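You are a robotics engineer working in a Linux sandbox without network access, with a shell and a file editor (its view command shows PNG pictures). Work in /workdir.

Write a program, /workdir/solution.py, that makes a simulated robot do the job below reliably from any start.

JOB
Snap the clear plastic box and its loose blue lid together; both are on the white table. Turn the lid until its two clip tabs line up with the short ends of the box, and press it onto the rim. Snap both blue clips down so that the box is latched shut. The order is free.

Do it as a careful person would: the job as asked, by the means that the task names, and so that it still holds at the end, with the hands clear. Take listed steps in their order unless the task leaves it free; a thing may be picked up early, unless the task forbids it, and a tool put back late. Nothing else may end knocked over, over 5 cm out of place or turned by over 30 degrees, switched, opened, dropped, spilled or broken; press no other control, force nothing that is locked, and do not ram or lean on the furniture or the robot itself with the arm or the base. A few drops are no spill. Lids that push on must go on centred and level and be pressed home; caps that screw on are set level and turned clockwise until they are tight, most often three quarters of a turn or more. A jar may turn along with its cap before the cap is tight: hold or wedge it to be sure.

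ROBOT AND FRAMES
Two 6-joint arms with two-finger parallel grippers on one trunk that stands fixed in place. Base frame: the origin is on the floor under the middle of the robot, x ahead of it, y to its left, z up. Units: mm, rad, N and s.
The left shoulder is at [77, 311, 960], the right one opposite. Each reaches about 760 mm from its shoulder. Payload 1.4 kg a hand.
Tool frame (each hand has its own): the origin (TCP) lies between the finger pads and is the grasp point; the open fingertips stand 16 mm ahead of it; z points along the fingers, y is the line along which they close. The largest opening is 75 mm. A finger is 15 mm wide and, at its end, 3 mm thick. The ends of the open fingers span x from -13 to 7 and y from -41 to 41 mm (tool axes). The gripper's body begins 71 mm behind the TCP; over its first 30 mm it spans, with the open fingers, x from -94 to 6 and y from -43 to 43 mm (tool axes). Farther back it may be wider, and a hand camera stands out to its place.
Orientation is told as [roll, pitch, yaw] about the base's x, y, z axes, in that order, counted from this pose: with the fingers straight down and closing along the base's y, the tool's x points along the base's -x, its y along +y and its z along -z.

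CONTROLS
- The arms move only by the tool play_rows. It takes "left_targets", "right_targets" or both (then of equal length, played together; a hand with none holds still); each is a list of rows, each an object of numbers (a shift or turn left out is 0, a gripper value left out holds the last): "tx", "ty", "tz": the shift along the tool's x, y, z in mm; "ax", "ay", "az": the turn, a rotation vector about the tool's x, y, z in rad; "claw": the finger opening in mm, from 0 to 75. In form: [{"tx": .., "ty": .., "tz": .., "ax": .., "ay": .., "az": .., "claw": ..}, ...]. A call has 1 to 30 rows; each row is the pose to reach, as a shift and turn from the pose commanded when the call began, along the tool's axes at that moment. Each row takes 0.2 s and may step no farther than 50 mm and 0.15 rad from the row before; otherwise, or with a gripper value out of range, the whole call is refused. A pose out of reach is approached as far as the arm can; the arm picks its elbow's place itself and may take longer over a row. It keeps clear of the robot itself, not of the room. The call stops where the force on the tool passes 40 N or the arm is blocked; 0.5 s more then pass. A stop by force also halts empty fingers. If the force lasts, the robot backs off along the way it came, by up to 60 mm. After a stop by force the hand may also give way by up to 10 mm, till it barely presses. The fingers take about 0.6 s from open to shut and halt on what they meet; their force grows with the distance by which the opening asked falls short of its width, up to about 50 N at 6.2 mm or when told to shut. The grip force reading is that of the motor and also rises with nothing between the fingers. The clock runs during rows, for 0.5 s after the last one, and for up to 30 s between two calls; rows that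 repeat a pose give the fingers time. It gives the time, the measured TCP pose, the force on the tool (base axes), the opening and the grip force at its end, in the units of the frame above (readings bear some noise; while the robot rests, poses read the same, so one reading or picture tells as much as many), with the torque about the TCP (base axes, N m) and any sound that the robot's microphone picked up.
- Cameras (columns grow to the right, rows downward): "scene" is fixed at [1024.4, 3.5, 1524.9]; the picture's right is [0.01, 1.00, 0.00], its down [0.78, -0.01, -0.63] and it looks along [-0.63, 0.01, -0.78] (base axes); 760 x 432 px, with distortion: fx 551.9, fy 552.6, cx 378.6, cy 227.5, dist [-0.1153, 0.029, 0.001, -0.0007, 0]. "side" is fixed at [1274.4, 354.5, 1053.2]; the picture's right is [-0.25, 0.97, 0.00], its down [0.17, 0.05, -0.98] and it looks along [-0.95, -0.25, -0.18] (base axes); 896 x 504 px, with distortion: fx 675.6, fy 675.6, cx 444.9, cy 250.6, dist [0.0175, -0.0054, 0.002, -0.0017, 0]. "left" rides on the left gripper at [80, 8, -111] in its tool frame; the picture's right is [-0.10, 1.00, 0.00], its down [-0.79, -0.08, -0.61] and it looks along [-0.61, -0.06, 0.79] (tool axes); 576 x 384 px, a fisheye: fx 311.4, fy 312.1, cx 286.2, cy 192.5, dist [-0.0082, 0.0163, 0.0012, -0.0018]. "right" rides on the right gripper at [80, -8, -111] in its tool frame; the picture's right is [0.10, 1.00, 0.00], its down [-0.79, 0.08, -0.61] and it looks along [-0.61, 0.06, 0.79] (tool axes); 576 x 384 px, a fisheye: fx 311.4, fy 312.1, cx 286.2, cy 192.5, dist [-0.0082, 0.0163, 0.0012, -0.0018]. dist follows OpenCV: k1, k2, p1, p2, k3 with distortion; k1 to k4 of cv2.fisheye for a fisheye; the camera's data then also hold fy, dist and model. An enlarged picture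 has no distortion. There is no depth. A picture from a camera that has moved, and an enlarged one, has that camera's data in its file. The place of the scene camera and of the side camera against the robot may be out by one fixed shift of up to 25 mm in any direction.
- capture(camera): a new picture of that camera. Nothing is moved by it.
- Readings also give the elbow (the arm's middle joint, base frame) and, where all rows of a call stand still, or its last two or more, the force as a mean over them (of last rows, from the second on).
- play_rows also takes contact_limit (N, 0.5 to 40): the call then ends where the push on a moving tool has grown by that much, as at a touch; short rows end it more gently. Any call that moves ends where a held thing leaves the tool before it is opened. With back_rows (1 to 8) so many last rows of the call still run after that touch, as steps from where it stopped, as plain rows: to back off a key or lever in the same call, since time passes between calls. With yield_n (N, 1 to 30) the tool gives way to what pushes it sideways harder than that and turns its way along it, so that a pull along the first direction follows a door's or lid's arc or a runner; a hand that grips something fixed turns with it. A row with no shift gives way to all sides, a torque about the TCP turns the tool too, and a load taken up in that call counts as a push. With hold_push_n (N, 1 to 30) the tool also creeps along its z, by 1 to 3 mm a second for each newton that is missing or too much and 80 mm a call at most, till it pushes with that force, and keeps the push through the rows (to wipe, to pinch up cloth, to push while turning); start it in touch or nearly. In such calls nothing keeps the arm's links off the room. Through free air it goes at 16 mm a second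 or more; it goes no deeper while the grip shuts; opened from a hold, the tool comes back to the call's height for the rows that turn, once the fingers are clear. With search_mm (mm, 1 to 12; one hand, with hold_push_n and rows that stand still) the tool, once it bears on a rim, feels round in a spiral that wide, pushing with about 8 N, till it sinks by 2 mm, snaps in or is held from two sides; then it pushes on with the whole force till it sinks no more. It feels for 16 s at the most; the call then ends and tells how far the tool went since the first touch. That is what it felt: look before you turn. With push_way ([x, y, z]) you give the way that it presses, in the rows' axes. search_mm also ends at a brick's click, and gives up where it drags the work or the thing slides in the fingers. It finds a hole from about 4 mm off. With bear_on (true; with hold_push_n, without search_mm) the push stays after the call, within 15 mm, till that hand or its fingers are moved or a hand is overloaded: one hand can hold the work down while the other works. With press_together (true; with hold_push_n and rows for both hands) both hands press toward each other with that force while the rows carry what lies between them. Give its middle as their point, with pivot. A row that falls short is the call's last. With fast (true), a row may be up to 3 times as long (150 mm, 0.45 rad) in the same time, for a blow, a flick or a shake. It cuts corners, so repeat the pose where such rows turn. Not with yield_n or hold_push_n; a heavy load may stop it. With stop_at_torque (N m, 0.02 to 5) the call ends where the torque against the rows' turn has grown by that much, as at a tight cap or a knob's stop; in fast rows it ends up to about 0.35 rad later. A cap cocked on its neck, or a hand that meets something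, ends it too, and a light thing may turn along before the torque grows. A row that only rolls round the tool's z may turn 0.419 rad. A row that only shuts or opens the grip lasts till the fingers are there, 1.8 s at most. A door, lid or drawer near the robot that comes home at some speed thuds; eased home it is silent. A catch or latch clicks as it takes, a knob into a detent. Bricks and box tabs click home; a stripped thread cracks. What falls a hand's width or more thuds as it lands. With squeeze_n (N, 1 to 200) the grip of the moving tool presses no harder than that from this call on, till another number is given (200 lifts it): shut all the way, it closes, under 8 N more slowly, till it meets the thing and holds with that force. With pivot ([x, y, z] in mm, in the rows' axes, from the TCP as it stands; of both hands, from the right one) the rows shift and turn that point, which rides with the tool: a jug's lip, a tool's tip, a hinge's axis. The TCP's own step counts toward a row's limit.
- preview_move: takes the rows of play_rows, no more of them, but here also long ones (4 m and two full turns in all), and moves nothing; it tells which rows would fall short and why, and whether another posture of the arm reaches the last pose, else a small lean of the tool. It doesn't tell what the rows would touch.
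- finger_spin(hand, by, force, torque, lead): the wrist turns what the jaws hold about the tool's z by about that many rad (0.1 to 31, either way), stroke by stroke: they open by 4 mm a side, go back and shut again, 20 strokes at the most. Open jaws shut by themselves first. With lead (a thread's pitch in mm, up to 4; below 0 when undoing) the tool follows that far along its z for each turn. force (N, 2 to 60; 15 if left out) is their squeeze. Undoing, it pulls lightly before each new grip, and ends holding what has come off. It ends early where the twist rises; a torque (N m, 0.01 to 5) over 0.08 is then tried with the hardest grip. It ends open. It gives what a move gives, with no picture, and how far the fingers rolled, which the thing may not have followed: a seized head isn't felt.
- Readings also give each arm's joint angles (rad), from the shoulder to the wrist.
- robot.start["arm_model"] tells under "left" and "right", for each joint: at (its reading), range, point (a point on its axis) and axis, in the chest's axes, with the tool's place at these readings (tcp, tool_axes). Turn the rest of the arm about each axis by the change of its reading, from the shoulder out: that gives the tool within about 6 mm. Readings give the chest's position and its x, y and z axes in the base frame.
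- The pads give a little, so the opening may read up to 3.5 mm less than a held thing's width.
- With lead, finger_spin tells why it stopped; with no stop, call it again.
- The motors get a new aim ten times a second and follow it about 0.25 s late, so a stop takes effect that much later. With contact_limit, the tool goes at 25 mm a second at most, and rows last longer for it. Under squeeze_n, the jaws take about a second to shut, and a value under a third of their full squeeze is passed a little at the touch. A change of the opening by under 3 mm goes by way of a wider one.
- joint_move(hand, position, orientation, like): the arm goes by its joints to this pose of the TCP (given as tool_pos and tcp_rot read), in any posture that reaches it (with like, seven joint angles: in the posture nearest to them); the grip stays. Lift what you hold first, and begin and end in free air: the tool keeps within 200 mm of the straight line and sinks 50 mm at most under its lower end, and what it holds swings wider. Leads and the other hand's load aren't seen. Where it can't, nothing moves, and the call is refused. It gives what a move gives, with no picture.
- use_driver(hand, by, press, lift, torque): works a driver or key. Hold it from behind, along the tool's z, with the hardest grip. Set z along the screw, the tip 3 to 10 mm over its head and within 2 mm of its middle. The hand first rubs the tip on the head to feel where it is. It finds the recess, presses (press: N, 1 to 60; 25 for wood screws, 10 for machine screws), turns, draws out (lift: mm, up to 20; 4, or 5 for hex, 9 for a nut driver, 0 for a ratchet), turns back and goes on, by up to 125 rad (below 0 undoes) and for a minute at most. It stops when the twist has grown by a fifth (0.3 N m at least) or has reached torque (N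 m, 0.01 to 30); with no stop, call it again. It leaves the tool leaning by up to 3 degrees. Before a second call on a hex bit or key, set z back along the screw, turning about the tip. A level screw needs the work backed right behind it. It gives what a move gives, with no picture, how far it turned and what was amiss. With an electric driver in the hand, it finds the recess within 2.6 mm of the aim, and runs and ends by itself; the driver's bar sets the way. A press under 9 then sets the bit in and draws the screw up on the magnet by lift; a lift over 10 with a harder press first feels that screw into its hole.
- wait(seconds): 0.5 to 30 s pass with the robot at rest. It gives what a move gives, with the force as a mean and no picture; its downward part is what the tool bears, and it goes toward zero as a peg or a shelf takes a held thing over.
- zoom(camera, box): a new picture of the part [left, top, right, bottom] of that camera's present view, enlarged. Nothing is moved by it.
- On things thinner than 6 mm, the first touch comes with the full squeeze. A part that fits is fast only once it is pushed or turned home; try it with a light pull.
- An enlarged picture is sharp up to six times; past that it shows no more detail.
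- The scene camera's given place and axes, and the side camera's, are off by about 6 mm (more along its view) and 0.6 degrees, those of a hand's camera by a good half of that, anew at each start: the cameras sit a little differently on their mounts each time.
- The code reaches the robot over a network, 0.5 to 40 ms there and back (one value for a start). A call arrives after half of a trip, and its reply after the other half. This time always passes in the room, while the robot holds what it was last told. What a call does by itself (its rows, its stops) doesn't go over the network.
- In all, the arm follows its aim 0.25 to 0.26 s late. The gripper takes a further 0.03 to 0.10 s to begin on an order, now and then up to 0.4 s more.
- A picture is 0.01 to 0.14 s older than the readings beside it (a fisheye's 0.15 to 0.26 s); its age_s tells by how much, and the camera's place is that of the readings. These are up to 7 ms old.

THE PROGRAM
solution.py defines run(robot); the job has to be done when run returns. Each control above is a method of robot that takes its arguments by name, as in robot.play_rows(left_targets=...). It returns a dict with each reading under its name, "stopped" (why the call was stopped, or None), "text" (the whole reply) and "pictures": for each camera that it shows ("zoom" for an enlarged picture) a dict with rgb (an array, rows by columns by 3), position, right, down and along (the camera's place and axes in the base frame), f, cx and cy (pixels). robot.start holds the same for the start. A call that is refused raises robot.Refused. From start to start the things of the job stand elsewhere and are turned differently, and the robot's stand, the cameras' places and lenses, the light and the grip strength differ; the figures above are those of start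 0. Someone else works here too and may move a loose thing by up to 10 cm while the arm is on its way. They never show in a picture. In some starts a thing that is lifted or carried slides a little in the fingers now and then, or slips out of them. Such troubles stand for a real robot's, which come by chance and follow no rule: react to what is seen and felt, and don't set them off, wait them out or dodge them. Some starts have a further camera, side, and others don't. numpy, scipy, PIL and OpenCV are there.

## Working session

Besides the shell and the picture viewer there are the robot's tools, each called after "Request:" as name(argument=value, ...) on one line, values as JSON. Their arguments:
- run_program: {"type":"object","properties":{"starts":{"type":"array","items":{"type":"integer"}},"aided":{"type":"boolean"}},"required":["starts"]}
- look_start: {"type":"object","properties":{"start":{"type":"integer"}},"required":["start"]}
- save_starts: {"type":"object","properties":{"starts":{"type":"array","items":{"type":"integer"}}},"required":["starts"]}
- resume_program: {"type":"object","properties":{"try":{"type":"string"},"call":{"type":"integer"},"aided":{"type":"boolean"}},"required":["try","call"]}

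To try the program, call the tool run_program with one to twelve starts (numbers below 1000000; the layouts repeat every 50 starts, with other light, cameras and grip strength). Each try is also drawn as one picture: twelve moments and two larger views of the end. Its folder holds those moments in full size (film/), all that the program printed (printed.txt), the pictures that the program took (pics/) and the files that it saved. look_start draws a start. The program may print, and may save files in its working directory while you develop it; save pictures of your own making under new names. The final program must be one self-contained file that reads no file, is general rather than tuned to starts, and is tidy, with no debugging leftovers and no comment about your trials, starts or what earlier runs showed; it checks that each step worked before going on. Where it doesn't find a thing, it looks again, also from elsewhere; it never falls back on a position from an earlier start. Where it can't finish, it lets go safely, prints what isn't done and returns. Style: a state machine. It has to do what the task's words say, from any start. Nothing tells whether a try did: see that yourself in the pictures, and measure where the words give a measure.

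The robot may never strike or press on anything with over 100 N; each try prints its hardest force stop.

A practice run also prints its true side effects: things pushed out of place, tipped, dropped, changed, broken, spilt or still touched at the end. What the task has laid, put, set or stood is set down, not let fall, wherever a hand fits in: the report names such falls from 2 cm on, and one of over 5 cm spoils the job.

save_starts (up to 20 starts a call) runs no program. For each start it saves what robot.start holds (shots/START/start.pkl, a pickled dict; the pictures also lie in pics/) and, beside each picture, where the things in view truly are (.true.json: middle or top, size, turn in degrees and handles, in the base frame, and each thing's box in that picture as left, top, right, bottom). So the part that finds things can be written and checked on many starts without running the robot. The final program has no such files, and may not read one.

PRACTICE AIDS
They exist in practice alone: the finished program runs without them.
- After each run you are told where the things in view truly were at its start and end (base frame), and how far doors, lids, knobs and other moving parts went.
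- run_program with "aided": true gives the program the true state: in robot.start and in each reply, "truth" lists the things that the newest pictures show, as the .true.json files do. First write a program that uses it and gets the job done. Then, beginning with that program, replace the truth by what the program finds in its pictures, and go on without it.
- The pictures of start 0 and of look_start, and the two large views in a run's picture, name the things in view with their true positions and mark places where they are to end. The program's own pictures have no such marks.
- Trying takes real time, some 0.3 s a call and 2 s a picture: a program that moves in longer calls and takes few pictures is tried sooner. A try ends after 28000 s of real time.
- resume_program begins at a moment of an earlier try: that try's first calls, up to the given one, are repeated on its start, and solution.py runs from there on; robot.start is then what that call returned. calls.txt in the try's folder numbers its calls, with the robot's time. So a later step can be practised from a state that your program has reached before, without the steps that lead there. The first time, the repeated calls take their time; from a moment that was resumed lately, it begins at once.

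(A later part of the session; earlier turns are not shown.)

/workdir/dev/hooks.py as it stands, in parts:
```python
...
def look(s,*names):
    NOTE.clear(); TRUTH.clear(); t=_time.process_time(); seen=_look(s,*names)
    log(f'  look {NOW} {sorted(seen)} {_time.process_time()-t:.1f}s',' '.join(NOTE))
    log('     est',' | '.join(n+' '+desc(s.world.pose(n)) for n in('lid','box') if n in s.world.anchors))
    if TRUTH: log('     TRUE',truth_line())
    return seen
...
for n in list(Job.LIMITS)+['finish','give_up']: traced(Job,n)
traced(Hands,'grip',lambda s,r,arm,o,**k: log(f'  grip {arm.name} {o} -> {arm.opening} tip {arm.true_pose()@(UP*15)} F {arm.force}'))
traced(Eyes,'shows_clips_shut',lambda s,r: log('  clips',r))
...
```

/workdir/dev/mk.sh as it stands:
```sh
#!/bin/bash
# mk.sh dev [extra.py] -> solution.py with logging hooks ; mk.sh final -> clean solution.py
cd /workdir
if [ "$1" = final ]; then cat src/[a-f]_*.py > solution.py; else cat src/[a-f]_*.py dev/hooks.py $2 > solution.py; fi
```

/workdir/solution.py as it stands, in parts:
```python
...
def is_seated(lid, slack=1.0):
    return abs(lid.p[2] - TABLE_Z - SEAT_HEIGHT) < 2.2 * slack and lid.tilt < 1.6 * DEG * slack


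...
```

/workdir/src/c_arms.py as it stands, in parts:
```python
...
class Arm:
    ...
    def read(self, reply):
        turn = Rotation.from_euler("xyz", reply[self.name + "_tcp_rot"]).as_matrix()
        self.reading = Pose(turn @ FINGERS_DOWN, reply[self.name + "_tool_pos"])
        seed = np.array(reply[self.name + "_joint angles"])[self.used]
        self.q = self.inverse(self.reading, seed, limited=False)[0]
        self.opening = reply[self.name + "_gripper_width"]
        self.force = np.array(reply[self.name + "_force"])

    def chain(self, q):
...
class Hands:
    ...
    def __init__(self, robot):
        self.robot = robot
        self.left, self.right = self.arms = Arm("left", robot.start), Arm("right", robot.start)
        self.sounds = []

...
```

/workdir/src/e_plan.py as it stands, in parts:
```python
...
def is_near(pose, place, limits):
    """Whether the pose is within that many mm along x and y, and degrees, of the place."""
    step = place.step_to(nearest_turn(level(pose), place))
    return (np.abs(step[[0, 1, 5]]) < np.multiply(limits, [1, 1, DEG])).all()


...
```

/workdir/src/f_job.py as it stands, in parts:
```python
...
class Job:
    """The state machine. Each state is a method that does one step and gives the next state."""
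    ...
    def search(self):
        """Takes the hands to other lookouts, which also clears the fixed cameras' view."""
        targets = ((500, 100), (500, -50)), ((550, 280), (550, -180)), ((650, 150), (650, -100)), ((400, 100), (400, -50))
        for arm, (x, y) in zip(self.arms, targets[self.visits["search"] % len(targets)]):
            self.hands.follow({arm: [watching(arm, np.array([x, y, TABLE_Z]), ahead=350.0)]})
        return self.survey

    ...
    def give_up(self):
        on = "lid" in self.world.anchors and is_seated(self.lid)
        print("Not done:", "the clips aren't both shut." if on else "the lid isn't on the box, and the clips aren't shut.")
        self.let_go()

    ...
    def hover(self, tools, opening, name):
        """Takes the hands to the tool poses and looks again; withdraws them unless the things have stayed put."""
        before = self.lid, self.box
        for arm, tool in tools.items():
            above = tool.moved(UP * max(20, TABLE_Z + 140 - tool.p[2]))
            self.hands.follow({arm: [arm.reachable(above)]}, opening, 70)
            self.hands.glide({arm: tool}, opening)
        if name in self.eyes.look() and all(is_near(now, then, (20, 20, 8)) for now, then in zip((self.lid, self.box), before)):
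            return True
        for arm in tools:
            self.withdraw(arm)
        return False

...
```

```bash
cd /workdir; cat src/d_world.py src/e_plan.py
```

```text
# ---------------------------------------------------------------- what is where

ARM_SIGMA = np.r_[np.array([1, 1.5, 1.5, 6, 3, 3]) * DEG, [10] * 3, [3] * 3, [0.4 * DEG] * 3]
ARM_DRIFT = np.r_[np.array([0.05, 0.1, 0.1, 0.3, 0.3, 0.2]) * DEG, [0.7] * 3, [0] * 6]
CAMERA_SIGMA = np.r_[[16] * 3, [0.6 * DEG] * 3]
ON_TABLE = np.array([100, 100, 0.3, 0.15 * DEG, 0.15 * DEG, 1.0])
GATE = 35.0


class World:
    """A Kalman filter over the errors of the arms and the cameras and the poses of the two things.

    Each sighting of a thing thus also calibrates the camera, and the arm that carries it."""

    BLOCKS = {"left": slice(0, 15), "right": slice(15, 30), "scene": slice(30, 36), "side": slice(36, 42),
              "lid": slice(42, 48), "box": slice(48, 54)}

    def __init__(self, arms):
        self.arms = {arm.name: arm for arm in arms}
        self.postures = {arm.name: arm.q for arm in arms}
        self.sigma = np.r_[ARM_SIGMA, ARM_SIGMA, CAMERA_SIGMA, CAMERA_SIGMA, ON_TABLE, ON_TABLE]
        self.state, self.covariance = np.zeros(54), np.diag(self.sigma ** 2)
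        self.anchors, self.holders = {}, {}

    def place(self, name, pose, sigma, holder=None):
        """Begins the thing's estimate anew; a held thing rides with its holder's tool."""
        block = self.BLOCKS[name]
        self.anchors[name] = holder.true_pose().inv() @ pose if holder else pose
        self.holders[name] = holder
        self.state[block] = self.covariance[block] = self.covariance[:, block] = 0
        self.loosen(name, sigma)

    def memory(self):
        return self.state.copy(), self.covariance.copy(), dict(self.anchors), dict(self.holders)

    def recall(self, memory):
        self.state, self.covariance, self.anchors, self.holders = memory
        self.calibrate()

    def calibrate(self):
        for arm in self.arms.values():
            arm.errors = self.state[self.BLOCKS[arm.name]].copy()

    def loosen(self, name, sigma):
        block = self.BLOCKS[name]
        self.covariance[block, block] += np.diag(np.square(sigma))

    def drift(self):
        """An arm's errors change as it moves."""
        for name, arm in self.arms.items():
            self.loosen(name, ARM_DRIFT * np.sqrt(np.linalg.norm(arm.q - self.postures[name]) + 0.02))
            self.postures[name] = arm.q

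    def pose(self, name, state=None):
        state = self.state if state is None else state
        own, holder = state[self.BLOCKS[name]], self.holders[name]
        pose = self.anchors[name].moved(own[:3], own[3:])
        return holder.true_pose(errors=state[self.BLOCKS[holder.name]]) @ pose if holder else pose

    def camera(self, view, state=None):
        own = (self.state if state is None else state)[self.BLOCKS[view.camera]]
        arm = self.arms.get(view.camera)
        if arm is None:
            return view.given.moved(own[:3], own[3:])
        return arm.true_pose(errors=own) @ (arm.reading.inv() @ view.given).moved(own[9:12], own[12:])

    def expect(self, name, view, state=None):
        """Where the thing should be seen, and how that depends on the state."""
        def seen(x):
            return view.pose @ self.camera(view, x).inv() @ self.pose(name, x)

        state = self.state if state is None else state
        pose, slope = seen(state), np.zeros((6, len(state)))
        holder = self.holders[name]
        for part in {name, view.camera, holder.name if holder else name}:
            for i in range(len(state))[self.BLOCKS[part]]:
                nudge = 1e-3 * self.sigma[i]
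                slope[:, i] = pose.step_to(seen(state + nudge * np.eye(len(state))[i])) / nudge
        return pose, slope

    def absorb(self, name, view, sighting):
        """Takes the sighting in, unless it contradicts what is known."""
        ray = sighting.pose.p - view.pose.p
        noise = sighting.covariance * max(1.0, 10 * (1 - sighting.purity)) ** 2
        noise += np.diag([0.3] * 3 + [0.25 * DEG] * 3) ** 2
        noise[:3, :3] += 0.004 ** 2 * np.outer(ray, ray)
        state = self.state
        for _ in range(3):
            pose, slope = self.expect(name, view, state)
            measured = min(sighting.pose, sighting.pose.half_turned(), key=lambda p: -p.R[:, 0] @ pose.R[:, 0])
            surprise = pose.step_to(measured) + slope @ (state - self.state)
            weight = np.linalg.inv(slope @ self.covariance @ slope.T + noise)
            gain = self.covariance @ slope.T @ weight
            state = self.state + gain @ surprise
        if surprise @ weight @ surprise > GATE:
            return False
        self.state = state
        self.covariance -= gain @ slope @ self.covariance
        self.covariance = (self.covariance + self.covariance.T) / 2
        self.calibrate()
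        return True


SEAT_HEIGHT = 50.5
RIM_HEIGHT = 61.0
NUDGED = np.array([5, 5, 0, 0, 0, 3 * DEG])
SHIFTED = np.array([4, 4, 4, 3 * DEG, 3 * DEG, 3 * DEG])
TABLE_MIDDLE = Pose.flat(520, 100, 0)


def level(pose, height=0.0):
    return Pose.flat(*pose.p[:2], pose.yaw, TABLE_Z + height)


def is_on_table(pose):
    return abs(pose.p[2] - TABLE_Z) < 3 and pose.tilt < 3 * DEG


def is_seated(lid, slack=1.0):
    return abs(lid.p[2] - TABLE_Z - SEAT_HEIGHT) < 2.2 * slack and lid.tilt < 1.6 * DEG * slack


class Eyes:
    """Looks for the things with every camera that has them in its field."""

    def __init__(self, robot, hands, world):
        self.robot, self.hands, self.world = robot, hands, world
        pictures = robot.start["pictures"]
        self.cameras = [View(name, pictures[name]) for name in ("scene", "side", "right", "left") if name in pictures]
        self.mounts = {view.camera: world.arms[view.camera].reading.inv() @ view.given
                       for view in self.cameras if view.camera in world.arms}
        self.views = []

    def whole(self, camera):
        view = View(camera, self.robot.capture(camera=camera)["pictures"][camera])
        view.pose = self.world.camera(view)
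        return view

    def framed(self, field, points):
        """A picture of the points, enlarged where that helps; None if they are out of the camera's field."""
        if field.camera in self.mounts:
            field.given = self.world.arms[field.camera].reading @ self.mounts[field.camera]
        field.pose = self.world.camera(field)
        pixels, size = field.project(points), np.array([field.width, field.height])
        if field.shows(pixels).mean() < 0.2:
            return None
        low, high = np.clip(pixels.min(0), 0, size), np.clip(pixels.max(0), 0, size)
        share = ((high - low + 70 * field.px_per_mm(points.mean(0))) / size).max()
        if share > 0.65:
            return self.whole(field.camera)
        corner = np.clip((low + high - share * size) / 2, 0, size - share * size)
        box = [int(v) for v in np.r_[corner, corner + share * size]]
        view = View(field.camera, self.robot.zoom(camera=field.camera, box=box)["pictures"]["zoom"])
        view.pose = self.world.camera(view)
        return view

    def look(self):
        """Renews what is known of the two things; gives the names of those that were seen."""
        self.hands.pause()
        self.world.drift()
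        known = [self.world.pose(name) @ SHAPES[name].points for name in self.world.anchors]
        close = [view for field in self.cameras if known and (view := self.framed(field, np.vstack(known)))]
        wide, seen = [], set()
        for name in ("lid", "box"):
            held = self.world.holders.get(name)
            if "lid" in seen and is_seated(self.world.pose("lid")) and not self.world.holders["lid"]:
                self.world.place("box", level(self.world.pose("lid")), ON_TABLE)
                seen.add("box")
            elif name in self.world.anchors and self.confirm(name, close):
                seen.add(name)
            elif not held:
                wide = wide or [self.whole(field.camera) for field in self.cameras]
                if self.seek(name, wide):
                    seen.add(name)
        self.views = wide or close
        return seen

    def sight(self, name, view, doubt=0.0, radius=0.0):
        view.pose = self.world.camera(view)
        expected, slope = self.world.expect(name, view)
        spread = slope @ self.world.covariance @ slope.T + np.diag(np.square(doubt * SHIFTED))
        return find(SHAPES[name], view, expected, spread, radius)

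    def confirm(self, name, views, agreed=0):
        """Looks for the thing close to where it should be, and counts the views that agree.

        A plain sighting that surprises is put down to the thing, or to the camera if another one agreed."""
        for view in views:
            sighting = self.sight(name, view)
            if sighting.purity < 0.84:
                wider = self.sight(name, view, doubt=2.5)
                sighting = wider if wider.is_plain else sighting
            if sighting.is_fair and self.world.absorb(name, view, sighting):
                agreed += 1
            elif sighting.is_plain:
                before = self.world.memory()
                for scale in (1, 2, 4):
                    if agreed:
                        self.world.loosen(view.camera, scale * self.world.sigma[World.BLOCKS[view.camera]] / 8)
                    else:
                        self.world.loosen(name, scale * (NUDGED if self.is_flat(name) else SHIFTED))
                    if self.world.absorb(name, view, sighting):
                        agreed += 1
                        break
                else:
                    self.world.recall(before)
        return agreed

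    def is_flat(self, name):
        return not self.world.holders[name] and is_on_table(self.world.pose(name))

    def seek(self, name, views):
        """Looks for the thing all over the table, and then for the lid at any slant on or against the box."""
        before = self.world.memory()
        for view in views:
            self.world.place(name, TABLE_MIDDLE, ON_TABLE * [0, 0, 1, 1, 1, 0])
            sighting = self.sight(name, view, radius=330)
            self.world.place(name, level(sighting.pose), ON_TABLE)
            if sighting.is_plain and self.world.absorb(name, view, sighting):
                return self.confirm(name, [other for other in views if other is not view], agreed=1)
        if name == "lid":
            self.world.place(name, cover_blue(views, TABLE_MIDDLE.p + 35 * UP, np.array([230, 300, 40])), 1.3 * SHIFTED)
            if self.confirm(name, views) > 1:
                return True
        self.world.recall(before)
        return False

    def shows_clips_shut(self):
        """Whether both clips match the last pictures better when shut than at any other angle."""
        lid, angles = self.world.pose("lid"), np.linspace(0, CLIP_OPEN, 5)
        for view in self.views:
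            view.pose = self.world.camera(view)
        votes = np.sum([[clip_votes(view, lid, end, angles) for end in (1, -1)] for view in self.views], axis=0)
        return (votes[:, 0] > votes[:, 1:].max(1) + 30).all()


# ---------------------------------------------------------------- planning

# Both hands reach both ends of a box that stands crosswise within these limits of the work area's middle.
WORK_AREA, WORK_LIMITS = Pose.flat(450, 115, 90 * DEG), (32, 70, 15)
WORK_PLACE = Pose.flat(450, 145, 90 * DEG)
LID_PLACES = [Pose.flat(x, y, yaw * DEG) for x, y, yaw in (
    (500, -70, 90), (575, -105, 90), (485, -135, 0), (580, 20, 90), (590, 150, 90), (490, 190, 0))]
BOX_PLACES = [Pose.flat(450, y, 90 * DEG) for y in (145, 60, 260)]
SAFE_AREA = np.array([[430, -125], [650, 330]])
OTHER = {"lid": "box", "box": "lid"}
HOVER = 45.0
LIFT = {"lid": 12.0, "box": 7.0}
OPENING = {"lid": 32.0, "box": 36.0}
SQUEEZE = {"lid": 200, "box": 15}
WIDTHS = {"lid": (6.0, 18.0), "box": (1.5, 16.0)}
BLOCKS = {"lid": (((85, 49, 17), 29), ((103, 22, 35), 0)), "box": (((81.5, 45.5, RIM_HEIGHT), 26),)}
HAND = np.array([(x, side * y, z) for side in (1, -1) for xs, y, z in (
    ((-10, 6), 21, 15), ((-22, 0, 20), 32, -15), ((-35, 0, 35), 44, -45), ((-94, -40, 30), 43, -71), ((100,), 20, -95))
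    for x in xs])
SKIRT_EDGE = np.array([0.0, -46.4, 0.0])
HOOK_TILT = 20.0

Move = collections.namedtuple("Move", "name arm start goal grip tipping")


def beyond(excess):
    """The signed distance from a corner, given how far each point lies past each of the corner's faces."""
    return np.linalg.norm(np.maximum(excess, 0), axis=1) + np.minimum(excess.max(1), 0)


def gap(name, pose, points):
    """The least distance of the points from the thing, below zero for a point within or under it."""
    local, distances = pose.inv() @ points, []
    for (half_x, half_y, height), radius in BLOCKS[name]:
        beside = beyond(np.abs(local[:, :2]) - [half_x - radius, half_y - radius]) - radius
        distances.append(beyond(np.c_[beside, local[:, 2] - height]).min())
    return min(distances)


def footprint(name):
    points = np.vstack([ring(x, y, radius, 0) for (x, y, _), radius in BLOCKS[name]])
    return np.vstack([points + share * (np.roll(points, 1, axis=0) - points) for share in (0, 0.25, 0.5, 0.75)]
                     + [np.zeros(3)])


FOOTPRINTS = {name: footprint(name) for name in BLOCKS}


def gap_between(name, pose, other):
    """The distance of the thing from the other one, seen from above; below zero where they overlap."""
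    return gap(OTHER[name], level(other), (pose @ FOOTPRINTS[name]) * [1, 1, 0])


def between(start, goal, share):
    step = share * start.step_to(goal)
    return start.moved(step[:3], step[3:])


def nearest_turn(goal, pose):
    """Both things look the same after half a turn: the goal in the way that is nearer to the pose."""
    return goal if goal.R[:, 0] @ pose.R[:, 0] >= 0 else goal.half_turned()


def is_near(pose, place, limits):
    """Whether the pose is within that many mm along x and y, and degrees, of the place."""
    step = place.step_to(nearest_turn(level(pose), place))
    return (np.abs(step[[0, 1, 5]]) < np.multiply(limits, [1, 1, DEG])).all()


def is_safe(point, start):
    """Whether the point is well on the table, or no farther out than the start."""
    low, high = np.minimum(SAFE_AREA[0], start[:2]), np.maximum(SAFE_AREA[1], start[:2])
    return ((point[:2] >= low) & (point[:2] <= high)).all()


def hooking(box, offset, depth, tilt):
    """The lid tilted over the box, its lower long edge that far outside the rim and that deep past it."""
    R = rot([tilt * DEG, 0, 0])
    return level(box) @ Pose(R, [0, -45.25 - offset, RIM_HEIGHT - depth] - R @ SKIRT_EDGE)


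def route(name, start, goal, other):
    """The thing's poses from the start to the goal: just off the table and round the other thing, or else over it.

    With no other thing, the lid is on the box and both slide along the table. Gives no poses if there is no way."""
    if other is None:
        return [start, start, between(start, goal, 0.5), goal, goal]
    first, last = start.moved(UP * LIFT[name]), goal.moved(UP * LIFT[name])
    onward, turn = unit(goal.p - start.p + 1e-6), level(start).step_to(level(goal))[3:]
    apart, away = gap_between(name, start, other), unit((start.p - other.p) * [1, 1, 0] + 1e-6)
    if name == "box" and apart < 1:
        # The lid leans on the box, which may be drawn away from it or past it.
        return [start, first, between(first, last, 0.5), last, goal] if onward @ away > -0.5 else []
    least = np.clip(apart - 1, 0.1, 6)
    for aside, early in itertools.product((0, 40, -40, 80, -80, 120, -120), (0, -0.5, 0.5)):
        via = between(first, last, 0.5).moved(aside * np.cross(UP, onward), early * turn)
        if is_safe(via.p, start.p) and all(gap_between(name, between(via, end, share), other) >= least
                                           for end in (first, last) for share in np.linspace(0, 1, 6)):
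            return [start, first, via, last, goal]
    if name == "box":
        return []
    # A lid that rises right beside the box would have a clip folded down by the box's flange.
    clear = first.moved(max(0.0, 16 - apart) * away) if start.p[2] < TABLE_Z + 20 else first
    high = [level(pose, RIM_HEIGHT + 18) for pose in (clear, between(start, goal, 0.5), goal)]
    if goal.p[2] > TABLE_Z + 1:
        high[-1] = hooking(goal, 10, -12, HOOK_TILT)
    return [start, first, clear, *high, goal]


def grips(name):
    """Ways to pinch the lid's rim or the box's wall on the -y side or the -x end, in the thing's frame.

    A hand that slants across the wall reaches farther, and its pinch tips the thing. Gives each
    tipping with a list of costs and tool poses."""
    leans = (0, -10, 10, -18, 18, -26, -34)
    if name == "lid":
        walls, depth, pivot_z, taper = ((180, 43.3, (0, -20, 20, -38, 38)),), 12.5, 12.5, 0.0
    else:
        walls, depth, pivot_z, taper = ((180, 41, (0, -20, 20, -38, 38)), (90, 77, (0,))), 42.0, 55.0, 7 * DEG
        leans += (-44,)
    for (turn, reach, alongs), slant in itertools.product(walls, (0, 14, 28)):
        wall, pivot, R = Pose.flat(0, 0, turn * DEG, 0), np.array([0, reach, pivot_z]), rot([-slant * DEG, 0, 0])
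        yield wall @ Pose(R, pivot - R @ pivot) @ wall.inv(), [
            (abs(lean) / 10 + abs(along) / 12 + reach / 36 + slant / 3,
             wall @ tool_pose([along, reach, depth], flip, lean * DEG, taper * np.cos(flip)))
            for flip, lean, along in itertools.product((0, np.pi), leans, alongs)]


GRIPS = {name: list(grips(name)) for name in BLOCKS}


def is_clear(name, pose, tool, other):
    """Whether the hand that holds the thing keeps off the table and off the other thing."""
    points = tool @ HAND
    is_touching = other is not None and gap_between(name, pose, other) < 0
    least = {"lid": -6, "box": 0}[name] if is_touching else 8
    return points[:, 2].min() > TABLE_Z - 3 and (other is None or gap(OTHER[name], other, points) > least)


def rides(name, pose):
    return name == "lid" and (pose @ LID.lower)[:, 2].min() > TABLE_Z + 15


def when_pinched(name, pose, grip=Pose()):
    """The pose that the pinch gives the thing. A lid that rides on the box rocks at a touch, so it is taken level."""
    if not rides(name, pose) or pose.tilt > 20 * DEG:
        return pose
    tips = grip @ (UP * FINGERTIP)
    return level(pose).moved(pose @ tips - level(pose) @ tips)


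def would_tip(name, pose, tool, other):
    """Whether the fingers would come down on a part of the lid that overhangs the box on which it rides."""
    return other is not None and rides(name, pose) and gap("box", other, (tool @ [UP * FINGERTIP]) * [1, 1, 0]) > 1.5


def effort(arm, tools):
    """How awkward it is for the arm to go through the tool poses; infinite if it can't."""
    if any(arm.is_too_far(tool) for tool in tools):
        return np.inf
    path = [arm.ahead]
    for tool in tools:
        q, miss = arm.solve(tool, path[-1])
        if miss > 0.5:
            return np.inf
        path.append(q)
    return 15 * max(0.0, 0.2 - min(arm.slack(q) for q in path[1:])) + 0.4 * np.abs(path[1] - arm.q).max()


def plan_move(arms, name, pose, goal, other):
    """The best arm and grip with which the thing can be taken to the goal, or None."""
    pose, options = when_pinched(name, pose), []
    for start, end in itertools.product((pose, pose.half_turned()), (goal, goal.half_turned())):
        turn = abs(level(start).step_to(level(end))[5])
        if turn < 125 * DEG:
            for tipping, ways in GRIPS[name]:
                if (tipping.tilt == 0 or not rides(name, pose)) and (poses := route(name, start @ tipping, end, other)):
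                    options += [(cost + turn - ((start @ grip).p[2] - start.p[2]) / 12, poses,
                                 Move(name, None, start, end, grip, tipping)) for cost, grip in ways]
    best, best_cost = None, np.inf
    for cost, poses, move in sorted(options, key=lambda option: option[0]):
        if cost > best_cost:
            break
        tools = [step @ move.grip for step in poses]
        ends = [tools[0].moved(HOVER * poses[0].R[:, 2]), *tools, tools[-1].moved(UP * 25)]
        if all(arm.is_too_far(ends[0]) for arm in arms) or would_tip(name, pose, tools[0], other):
            continue
        if all(is_clear(name, step, tool, other) for step, tool in zip(poses, tools)):
            for arm in arms:
                total = cost + effort(arm, ends)
                if total < best_cost:
                    best, best_cost = move._replace(arm=arm), total
    return best


def plan_shift(arms, name, pose, places, other):
    """A move to the first free place to which the thing can be taken, or None."""
    for place in places:
        if not is_near(pose, place, (20, 20, 12)) and (other is None or gap_between(name, place, other) > 12):
            move = plan_move(arms, name, pose, place, other)
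            if move:
                return move
    return None


def stages(pose, goal):
    """The goal, and places on the way to it for when one grip doesn't reach that far."""
    goal = nearest_turn(goal, pose)
    return [goal] + [Pose(between(pose, goal, turned).R, between(pose, goal, moved).p)
                     for moved, turned in ((1, 0.5), (0.6, 0.6), (0.6, 0), (0.35, 0))]


def plan_next(arms, lid, box):
    """The next move toward having the lid on the box at the work place, or None."""
    def onto(place):
        return plan_move(arms, "lid", lid, level(place, SEAT_HEIGHT), place)

    def move_box(places):
        return plan_shift(arms, "box", box, places, lid)

    def move_lid():
        return plan_shift(arms, "lid", lid, LID_PLACES + stages(level(lid), LID_PLACES[0])[1:], box)

    if not is_on_table(lid):
        if reaches_clips(arms, box) and (move := onto(box)):
            return move
        return move_lid() or move_box(free_places("box", box, lid))
    if is_near(box, WORK_AREA, WORK_LIMITS):
        return onto(box) or move_lid() or move_box(BOX_PLACES)
    if gap_between("lid", lid, WORK_PLACE) > 12 and onto(WORK_PLACE):
        return move_box(stages(box, WORK_PLACE)) or move_lid()
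    return move_lid() or move_box(BOX_PLACES + stages(box, WORK_PLACE))


def free_places(name, pose, other):
    """Places on the table near the pose where the thing can be put down, the nearest first."""
    for distance, angle in itertools.product((0, 40, 80, 120, 160, 190, 220), np.arange(0, 360, 30) * DEG):
        place = level(pose).moved(distance * np.array([np.cos(angle), np.sin(angle), 0]))
        if is_safe(place.p, pose.p) and gap_between(name, place, other) > 20:
            yield place


def watching(arm, target, ahead=270.0, wider=0.0):
    """The joint readings at which the hand is out of the way and its camera faces the target."""
    tip = np.array([ahead, {"left": 350 + wider, "right": -260 - wider}[arm.name], 930])
    heading = np.arctan2(*(target - tip)[1::-1])
    return arm.solve(tool_pose(tip, heading, -38 * DEG), arm.ahead)[0]


def plan_press(arms, lid):
    """The arm and the tool pose with which to press on the lid's middle, or None."""
    middle, options = lid @ (UP * 12.5), []
    for arm, lean in itertools.product(arms, (0, 10, 20, 30)):
        way = middle - arm.points[0]
        tool = tool_pose(middle, np.arctan2(way[1], way[0]), -lean * DEG)
        cost = effort(arm, [tool.moved(UP * HOVER), tool]) + lean / 10 + np.linalg.norm(way) / 100
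        options += [(cost, arm, tool)] if cost < np.inf else []
    return min(options, key=lambda option: option[0])[1:] if options else None


def at_clips(arms, lid, out, up):
    """For each arm, the tool pose with its fingertips that far out from the lid's middle and above its foot."""
    lid = nearest_turn(level(lid, SEAT_HEIGHT), WORK_PLACE)
    return {arm: tool_pose(lid @ [end * out, 0, up], lid.yaw - 90 * DEG, -10 * DEG, end * 30 * DEG)
            for arm, end in zip(arms, (1, -1))}


def reaches_clips(arms, lid):
    corners = [at_clips(arms, lid, out, up) for out, up in ((97, 58), (85, 3), (110, 35))]
    return all(effort(arm, [tools[arm] for tools in corners]) < np.inf for arm in arms)
```

```bash
cd /workdir; cp -r src src_v4; python - <<'EOF'
import re
def sub(path,a,b):
    s=open(path).read(); assert s.count(a)==1,(path,a,s.count(a)); open(path,'w').write(s.replace(a,b))
sub('src/f_job.py','''        targets = ((500, 100), (500, -50)), ((550, 280), (550, -180)), ((650, 150), (650, -100)), ((400, 100), (400, -50))
        for arm, (x, y) in zip(self.arms, targets[self.visits["search"] % len(targets)]):
''','''        for arm, (x, y) in zip(self.arms, SEARCH_TARGETS[self.visits["search"] % len(SEARCH_TARGETS)]):
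''')
sub('src/e_plan.py','''SAFE_AREA = ''','''SEARCH_TARGETS = (((500, 100), (500, -50)), ((550, 280), (550, -180)),
                  ((650, 150), (650, -100)), ((400, 100), (400, -50)))
SAFE_AREA = ''')
sub('src/f_job.py','''        on = "lid" in self.world.anchors and is_seated(self.lid)
        print("Not done:", "the clips aren't both shut." if on else "the lid isn't on the box, and the clips aren't shut.")
''','''        if "lid" in self.world.anchors and is_seated(self.lid):
            print("Not done: the lid is on the box, but the clips aren't both shut.")
        else:
            print("Not done: the lid isn't on the box, and the clips aren't shut.")
''')
sub('src/f_job.py','''        before = self.lid, self.box
        for arm, tool in tools.items():
            above''','''        lid, box, limits = self.lid, self.box, (20, 20, 8)
        for arm, tool in tools.items():
            above''')
sub('src/f_job.py','''        if name in self.eyes.look() and all(is_near(now, then, (20, 20, 8)) for now, then in zip((self.lid, self.box), before)):
''','''        if name in self.eyes.look() and is_near(self.lid, lid, limits) and is_near(self.box, box, limits):
''')
sub('src/c_arms.py','''        self.force = np.array(reply[self.name + "_force"])
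''','')
sub('src/c_arms.py','''        self.left, self.right = self.arms = Arm''','''        self.arms = Arm''')
sub('dev/hooks.py',''' F {arm.force}''','')
EOF
grep -n "\.force\b\|hands\.left\|hands\.right" src/*.py dev/x_*.py dev/hooks.py dev/mc*.py; awk 'length>120{print FILENAME": "FNR}' src/*.py
dev/mk.sh final; python -m pyflakes solution.py 2>&1 | head; python -c "import ast;ast.parse(open('solution.py').read())"
cat dev/x_slip.py dev/x_noside.py dev/x_crowd.py; cat dev/story.sh
```

```text
python3.13: No module named pyflakes
# ---- dev: emulated slips during the carry over the box
RNG=np.random.default_rng(); SLIPS=[2]
_carry=Job.carry_toward
def carry_toward(s,goal,name=None):
    if name is None and s.move.name=='lid' and goal.p[2]>751 and SLIPS[0]>0:
        arm=s.world.holders['lid']; way=s.way_to('lid',goal)[1:]
        if len(way)==3:
            SLIPS[0]-=1; u=RNG.uniform(0.0,2.0); k=int(u)
            for t in way[:k+1]: s.hands.glide({arm:t},step=14)
            s.hands.glide({arm:between(way[k],way[k+1],u-k)},step=14)
            log(f'  EMULATED SLIP at {u:.2f}',desc(s.lid))
            s.hands.grip(arm,22.); s.hands.glide({arm:arm.true_pose().moved(UP*10)}); s.hands.grip(arm,0.)
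            raise Blocked('emulated slip')
    return _carry(s,goal,name)
Job.carry_toward=carry_toward

# ---- dev: no side camera
_run_side=run
def run(robot):
    robot.start['pictures'].pop('side',None)
    _run_side(robot)

# ---- dev: the old, near lookout of the left hand, to provoke a meeting of the arms
_watching=watching
def watching(arm,target,ahead=270.,wider=0.): return _watching(arm,target,ahead,wider-(90 if arm.name=='left' else 0))
#!/bin/bash
# story.sh run: one line per move with the true state before it
awk '/TRUE/{t=$0; sub(/.*\| lid \[/,"lid [",t); sub(/ \| r.*/,"",t); gsub(/\.0/,"",t); sub(/ t0 \[750, 811\]/,"",t); sub(/lidded/,"box",t)}
/^  move/{m=$0; sub(/ y-?[0-9.]+ t[0-9.]+ tip.*z /," z",m); gsub(/ +/," ",m); printf "\n%s >>%s", t, m}
/grip .* 0.0 ->/{printf " w%s",$5} /EMULATED/{printf " EMU%s",$4} /left the tool/{printf " SLIP"} /heard/{h=$0; sub(/.*heard: /,"",h); sub(/.\]/,"",h); printf " (%s)",h} /stopped in/&&!/left the tool/{printf " STOP"} /out of reach/{printf " REACH"} /^(SET_LID|SEARCH|PRESS|SNAP|GIVE)/{printf " %s",tolower(substr($1,1,4))} END{print ""}' /workdir/runs/$1/log.txt | sed 's/tipping 0//'
```

```bash
cd /workdir; cat dev/mc.py
```

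```text
exec(open('/workdir/dev/lib.py').read())
import sys
rng=np.random.default_rng(int(sys.argv[1])); N=int(sys.argv[2])
def show(p): return f'({p.p[0]:.0f},{p.p[1]:.0f},{p.yaw/DEG:.0f})'
fails=0
for k in range(N):
    s,T=start(int(rng.integers(35))); arms=[Arm(n,s) for n in('left','right')]
    for a in arms:
        a.errors[:6]=rng.normal(size=6)*np.array([.7,1,1,3,2,2])*DEG; a.q=watching(a,WORK_AREA.p)
    when=rng.integers(3); out=[]; t=time.process_time(); front=T['lid'].p[0]-190; right=T['lid'].p[1]-200; ok=False
    for step in range(8):
        if step==when:
            for _ in range(50):
                n=rng.choice(['lid','box']); an=rng.uniform(0,7); p=T[n].moved(rng.uniform(50,100)*np.array([np.cos(an),np.sin(an),0]),UP*rng.normal()*0.3*rng.integers(2))
                F=p@FOOTPRINTS[n]
                if gap_between(n,p,T[OTHER[n]])>3 and F[:,0].min()>front-10 and F[:,1].min()>right-10: T[n]=p; out.append(f'[{n} pushed {show(p)}]'); break
        m=plan_next(arms,T['lid'],T['box'])
        if m is None: break
        R=route(m.name,m.start@m.tipping,m.goal,T[OTHER[m.name]])
        out.append(f"{m.name}/{m.arm.name[0]}{' tip%.0f'%(m.tipping.tilt/DEG) if m.tipping.tilt>0.01 else ''}{' HIGH' if len(R)>5 and m.goal.p[2]<751 else ''}>{show(m.goal)}")
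        if m.goal.p[2]>751:
            if step<when: when=step+1; out.pop(); continue
            ok=True; out.append('' if reaches_clips(arms,m.goal) else 'NOCLIP'); out.append('' if plan_press(arms,m.goal) else 'NOPRESS'); break
        T[m.name]=m.goal
    fails+=not ok
    print('ok  ' if ok else 'FAIL',f'{time.process_time()-t:.0f}s',' '.join(out),'' if ok else f"lid{show(T['lid'])} box{show(T['box'])}",flush=True)
print(fails,'of',N)
```

```bash
cd /workdir; (timeout 500 python dev/mc.py 11 60 > /tmp/mc1.txt 2>&1 &) ; timeout 500 python dev/mc_lean.py 12 40 > /tmp/mc2.txt 2>&1; sleep 5; grep -c '^ok' /tmp/mc1.txt; grep 'FAIL\|NOCLIP\|NOPRESS\|Error' /tmp/mc1.txt; tail -1 /tmp/mc1.txt; tail -4 /tmp/mc2.txt
```

```text
23
ok   2s lid/r>(500,-70,-90) box/l>(450,145,90) [lid pushed (438,-82,-90)] lid/l>(450,145,-90)   
far (509,166,y81,t56) (460,150,y91,t0) NONE None 4s
far (511,120,y79,t57) (456,129,y89,t0) NONE None 4s
[('far', 'NONE', 2), ('far', 'box0', 3), ('far', 'lid14>on', 1), ('far', 'lid28>on', 1), ('left', 'lid0>on', 2), ('near', 'lid0>on', 16), ('ride', 'lid0', 3), ('ride', 'lid0>on', 5), ('right', 'lid0>on', 7)]
```

```bash
cd /workdir; sleep 200; grep -c '^ok' /tmp/mc1.txt; grep 'FAIL\|NOCLIP\|NOPRESS\|Error' /tmp/mc1.txt; tail -1 /tmp/mc1.txt
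cat > dev/x_search.py <<'EOF'

# ---- dev: go through all search lookouts first
_survey_s=Job.survey
def survey(s):
    if s.visits['search']<4:
        s.eyes.look(); return s.search
    return _survey_s(s)
Job.survey=survey
EOF
dev/mk.sh dev dev/x_search.py
```

```text
60
0 of 60
```

Request:
run_program(starts=[71,76,80], aided=true)

```text
start 71: the program ran to its end; ended at 272 s after 178 calls; force stops 0; side effects: none; picture: runs/043_start71/film.png
truly, at the start (base frame, mm): lidded box middle [623.0, 208.0, 780.0], turned -80.0 degrees; right lid clip middle [520.0, -144.0, 775.0], turned to 98.6 degrees (shut 0.0, open 100.0); left lid clip middle [520.0, 43.0, 775.0], turned to 98.6 degrees (shut 0.0, open 100.0); lid middle [520.0, -50.0, 758.0], turned -90.0 degrees
truly, at the end (base frame, mm): lidded box middle [461.0, 153.0, 780.0], turned -88.0 degrees; right lid clip middle [464.0, 68.0, 804.0], turned to -0.0 degrees (shut 0.0, open 100.0); left lid clip middle [459.0, 238.0, 804.0], turned to -0.0 degrees (shut 0.0, open 100.0); lid middle [462.0, 153.0, 809.0], turned -88.0 degrees
truly, parts that move: right lid clip turns from 0 (shut) to 100 (open) degrees: 98.6 at the start, -0 to 98.6 on the way, -0 at the end; left lid clip turns from 0 (shut) to 100 (open) degrees: 98.6 at the start, -0 to 98.6 on the way, -0 at the end
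Done: the lid is on the box and both clips are shut.
surv9 sear4 shif1 pick1 set_1 pres1 snap1

start 76: the program ran to its end; ended at 266 s after 180 calls; force stops 0; side effects: none; picture: runs/043_start76/film.png
truly, at the start (base frame, mm): lidded box middle [440.0, 249.0, 780.0], turned -77.0 degrees; right lid clip middle [520.0, -144.0, 775.0], turned to 98.6 degrees (shut 0.0, open 100.0); left lid clip middle [520.0, 43.0, 775.0], turned to 98.6 degrees (shut 0.0, open 100.0); lid middle [520.0, -50.0, 758.0], turned -90.0 degrees
truly, at the end (base frame, mm): lidded box middle [451.0, 151.0, 780.0], turned -90.0 degrees; right lid clip middle [452.0, 66.0, 804.0], turned to -0.0 degrees (shut 0.0, open 100.0); left lid clip middle [451.0, 236.0, 804.0], turned to -0.0 degrees (shut 0.0, open 100.0); lid middle [451.0, 151.0, 809.0], turned -90.0 degrees
truly, parts that move: right lid clip turns from 0 (shut) to 100 (open) degrees: 98.6 at the start, -0 to 98.6 on the way, -0 at the end; left lid clip turns from 0 (shut) to 100 (open) degrees: 98.6 at the start, -0 to 98.6 on the way, -0 at the end
Done: the lid is on the box and both clips are shut.
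surv9 sear4 shif1 pick1 set_1 pres1 snap1

start 80: the program ran to its end; ended at 688 s after 465 calls; force stops 0; side effects: none; picture: runs/043_start80/film.png
truly, at the start (base frame, mm): lidded box middle [350.0, 153.0, 780.0], turned 50.0 degrees; right lid clip middle [470.0, -144.0, 775.0], turned to 98.6 degrees (shut 0.0, open 100.0); left lid clip middle [470.0, 43.0, 775.0], turned to 98.6 degrees (shut 0.0, open 100.0); lid middle [470.0, -50.0, 758.0], turned -90.0 degrees
truly, at the end (base frame, mm): lidded box middle [462.0, 146.0, 780.0], turned 90.0 degrees; right lid clip middle [463.0, 61.0, 804.0], turned to -0.0 degrees (shut 0.0, open 100.0); left lid clip middle [462.0, 231.0, 804.0], turned to -0.0 degrees (shut 0.0, open 100.0); lid middle [462.0, 146.0, 809.0], turned -90.0 degrees
truly, parts that move: right lid clip turns from 0 (shut) to 100 (open) degrees: 98.6 at the start, -0 to 98.6 on the way, -0 at the end; left lid clip turns from 0 (shut) to 100 (open) degrees: 98.6 at the start, -0 to 98.6 on the way, -0 at the end
pick_lid was cut short: the lid slipped out of the fingers
recover was cut short: stopped in row 1 (left hand): the held thing left the tool; the commanded pose is now the measured one
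Done: the lid is on the box and both clips are shut.
surv19 sear4 shif10 pick2 reco2 set_1 pres1 snap1
```

```bash
cd /workdir; dev/story.sh 043_start80; grep -n "TEXT" runs/043_start*/log.txt | grep -v "heard" | cut -c1-220 | head -20
```

```text
 sear sear sear sear
lid [470, -50] y-90 t0 [750, 767] | box [350, 153] y50 >> move box left -> [450. 145. 750.] z[ 0.9 -0.8 -9.9] 
lid [470, -50] y-90 t0 [750, 767] | box [434, 111] y49 >> move box left -> [450. 145. 750.] z[ 2.7 -2.3 -9.3] tipping 14 w6.8
lid [470, -50] y-90 t0 [750, 767] | box [430, 115] y50 >> move box left -> [450. 145. 750.] z[ 4.4 -3.7 -8.2] tipping 28 w8.2
lid [470, -50] y-90 t0 [750, 767] | box [434, 110] y50 >> move box left -> [450. 145. 750.] z[ 2.7 -2.3 -9.3] tipping 14 w7.3
lid [470, -50] y-90 t0 [750, 767] | box [427, 115] y50 >> move box left -> [450. 145. 750.] z[ 4.4 -3.7 -8.2] tipping 28 w6.9
lid [471, -51] y-91 t0 [750, 767] | box [441, 102] y51 >> move box left -> [450. 145. 750.] z[ 0.9 -0.8 -9.9]  w6.9
lid [471, -51] y-91 t0 [750, 767] | box [436, 104] y50 >> move box left -> [450. 145. 750.] z[ 2.7 -2.3 -9.3] tipping 14 w7.2
lid [471, -51] y-91 t0 [750, 767] | box [427, 110] y50 >> move box left -> [450. 145. 750.] z[ 2.7 -2.3 -9.3] tipping 14 w6.9
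lid [471, -51] y-91 t0 [750, 767] | box [422, 114] y50 >> move box left -> [437.1 131.2 750. ] z[ 0.9 -0.8 -9.9]  w6.6
lid [471, -51] y-91 t0 [750, 767] | box [437, 134] y50 >> move box left -> [450. 145. 750.] z[ 0.9 -0.8 -9.9]  w7.0
lid [471, -51] y-91 t0 [750, 767] | box [449, 148] y90 >> move lid left -> [444.9 144.5 800.5] z[-0.1 -3.1 -9.5]  w10.7 SLIP
lid [428, -54] y-72 t0 [750, 767] | box [449, 148] y90 >> move lid left -> [444.8 144.5 800.5] z[ 0.5 -1.7 -9.8]  w10.7 set_ (snap) pres snap (click, click)
runs/043_start80/log.txt:169:   TEXT [492.8, 340] ['stopped in row 1 (left hand): the held thing left the tool; the commanded pose is now the measured one']
```

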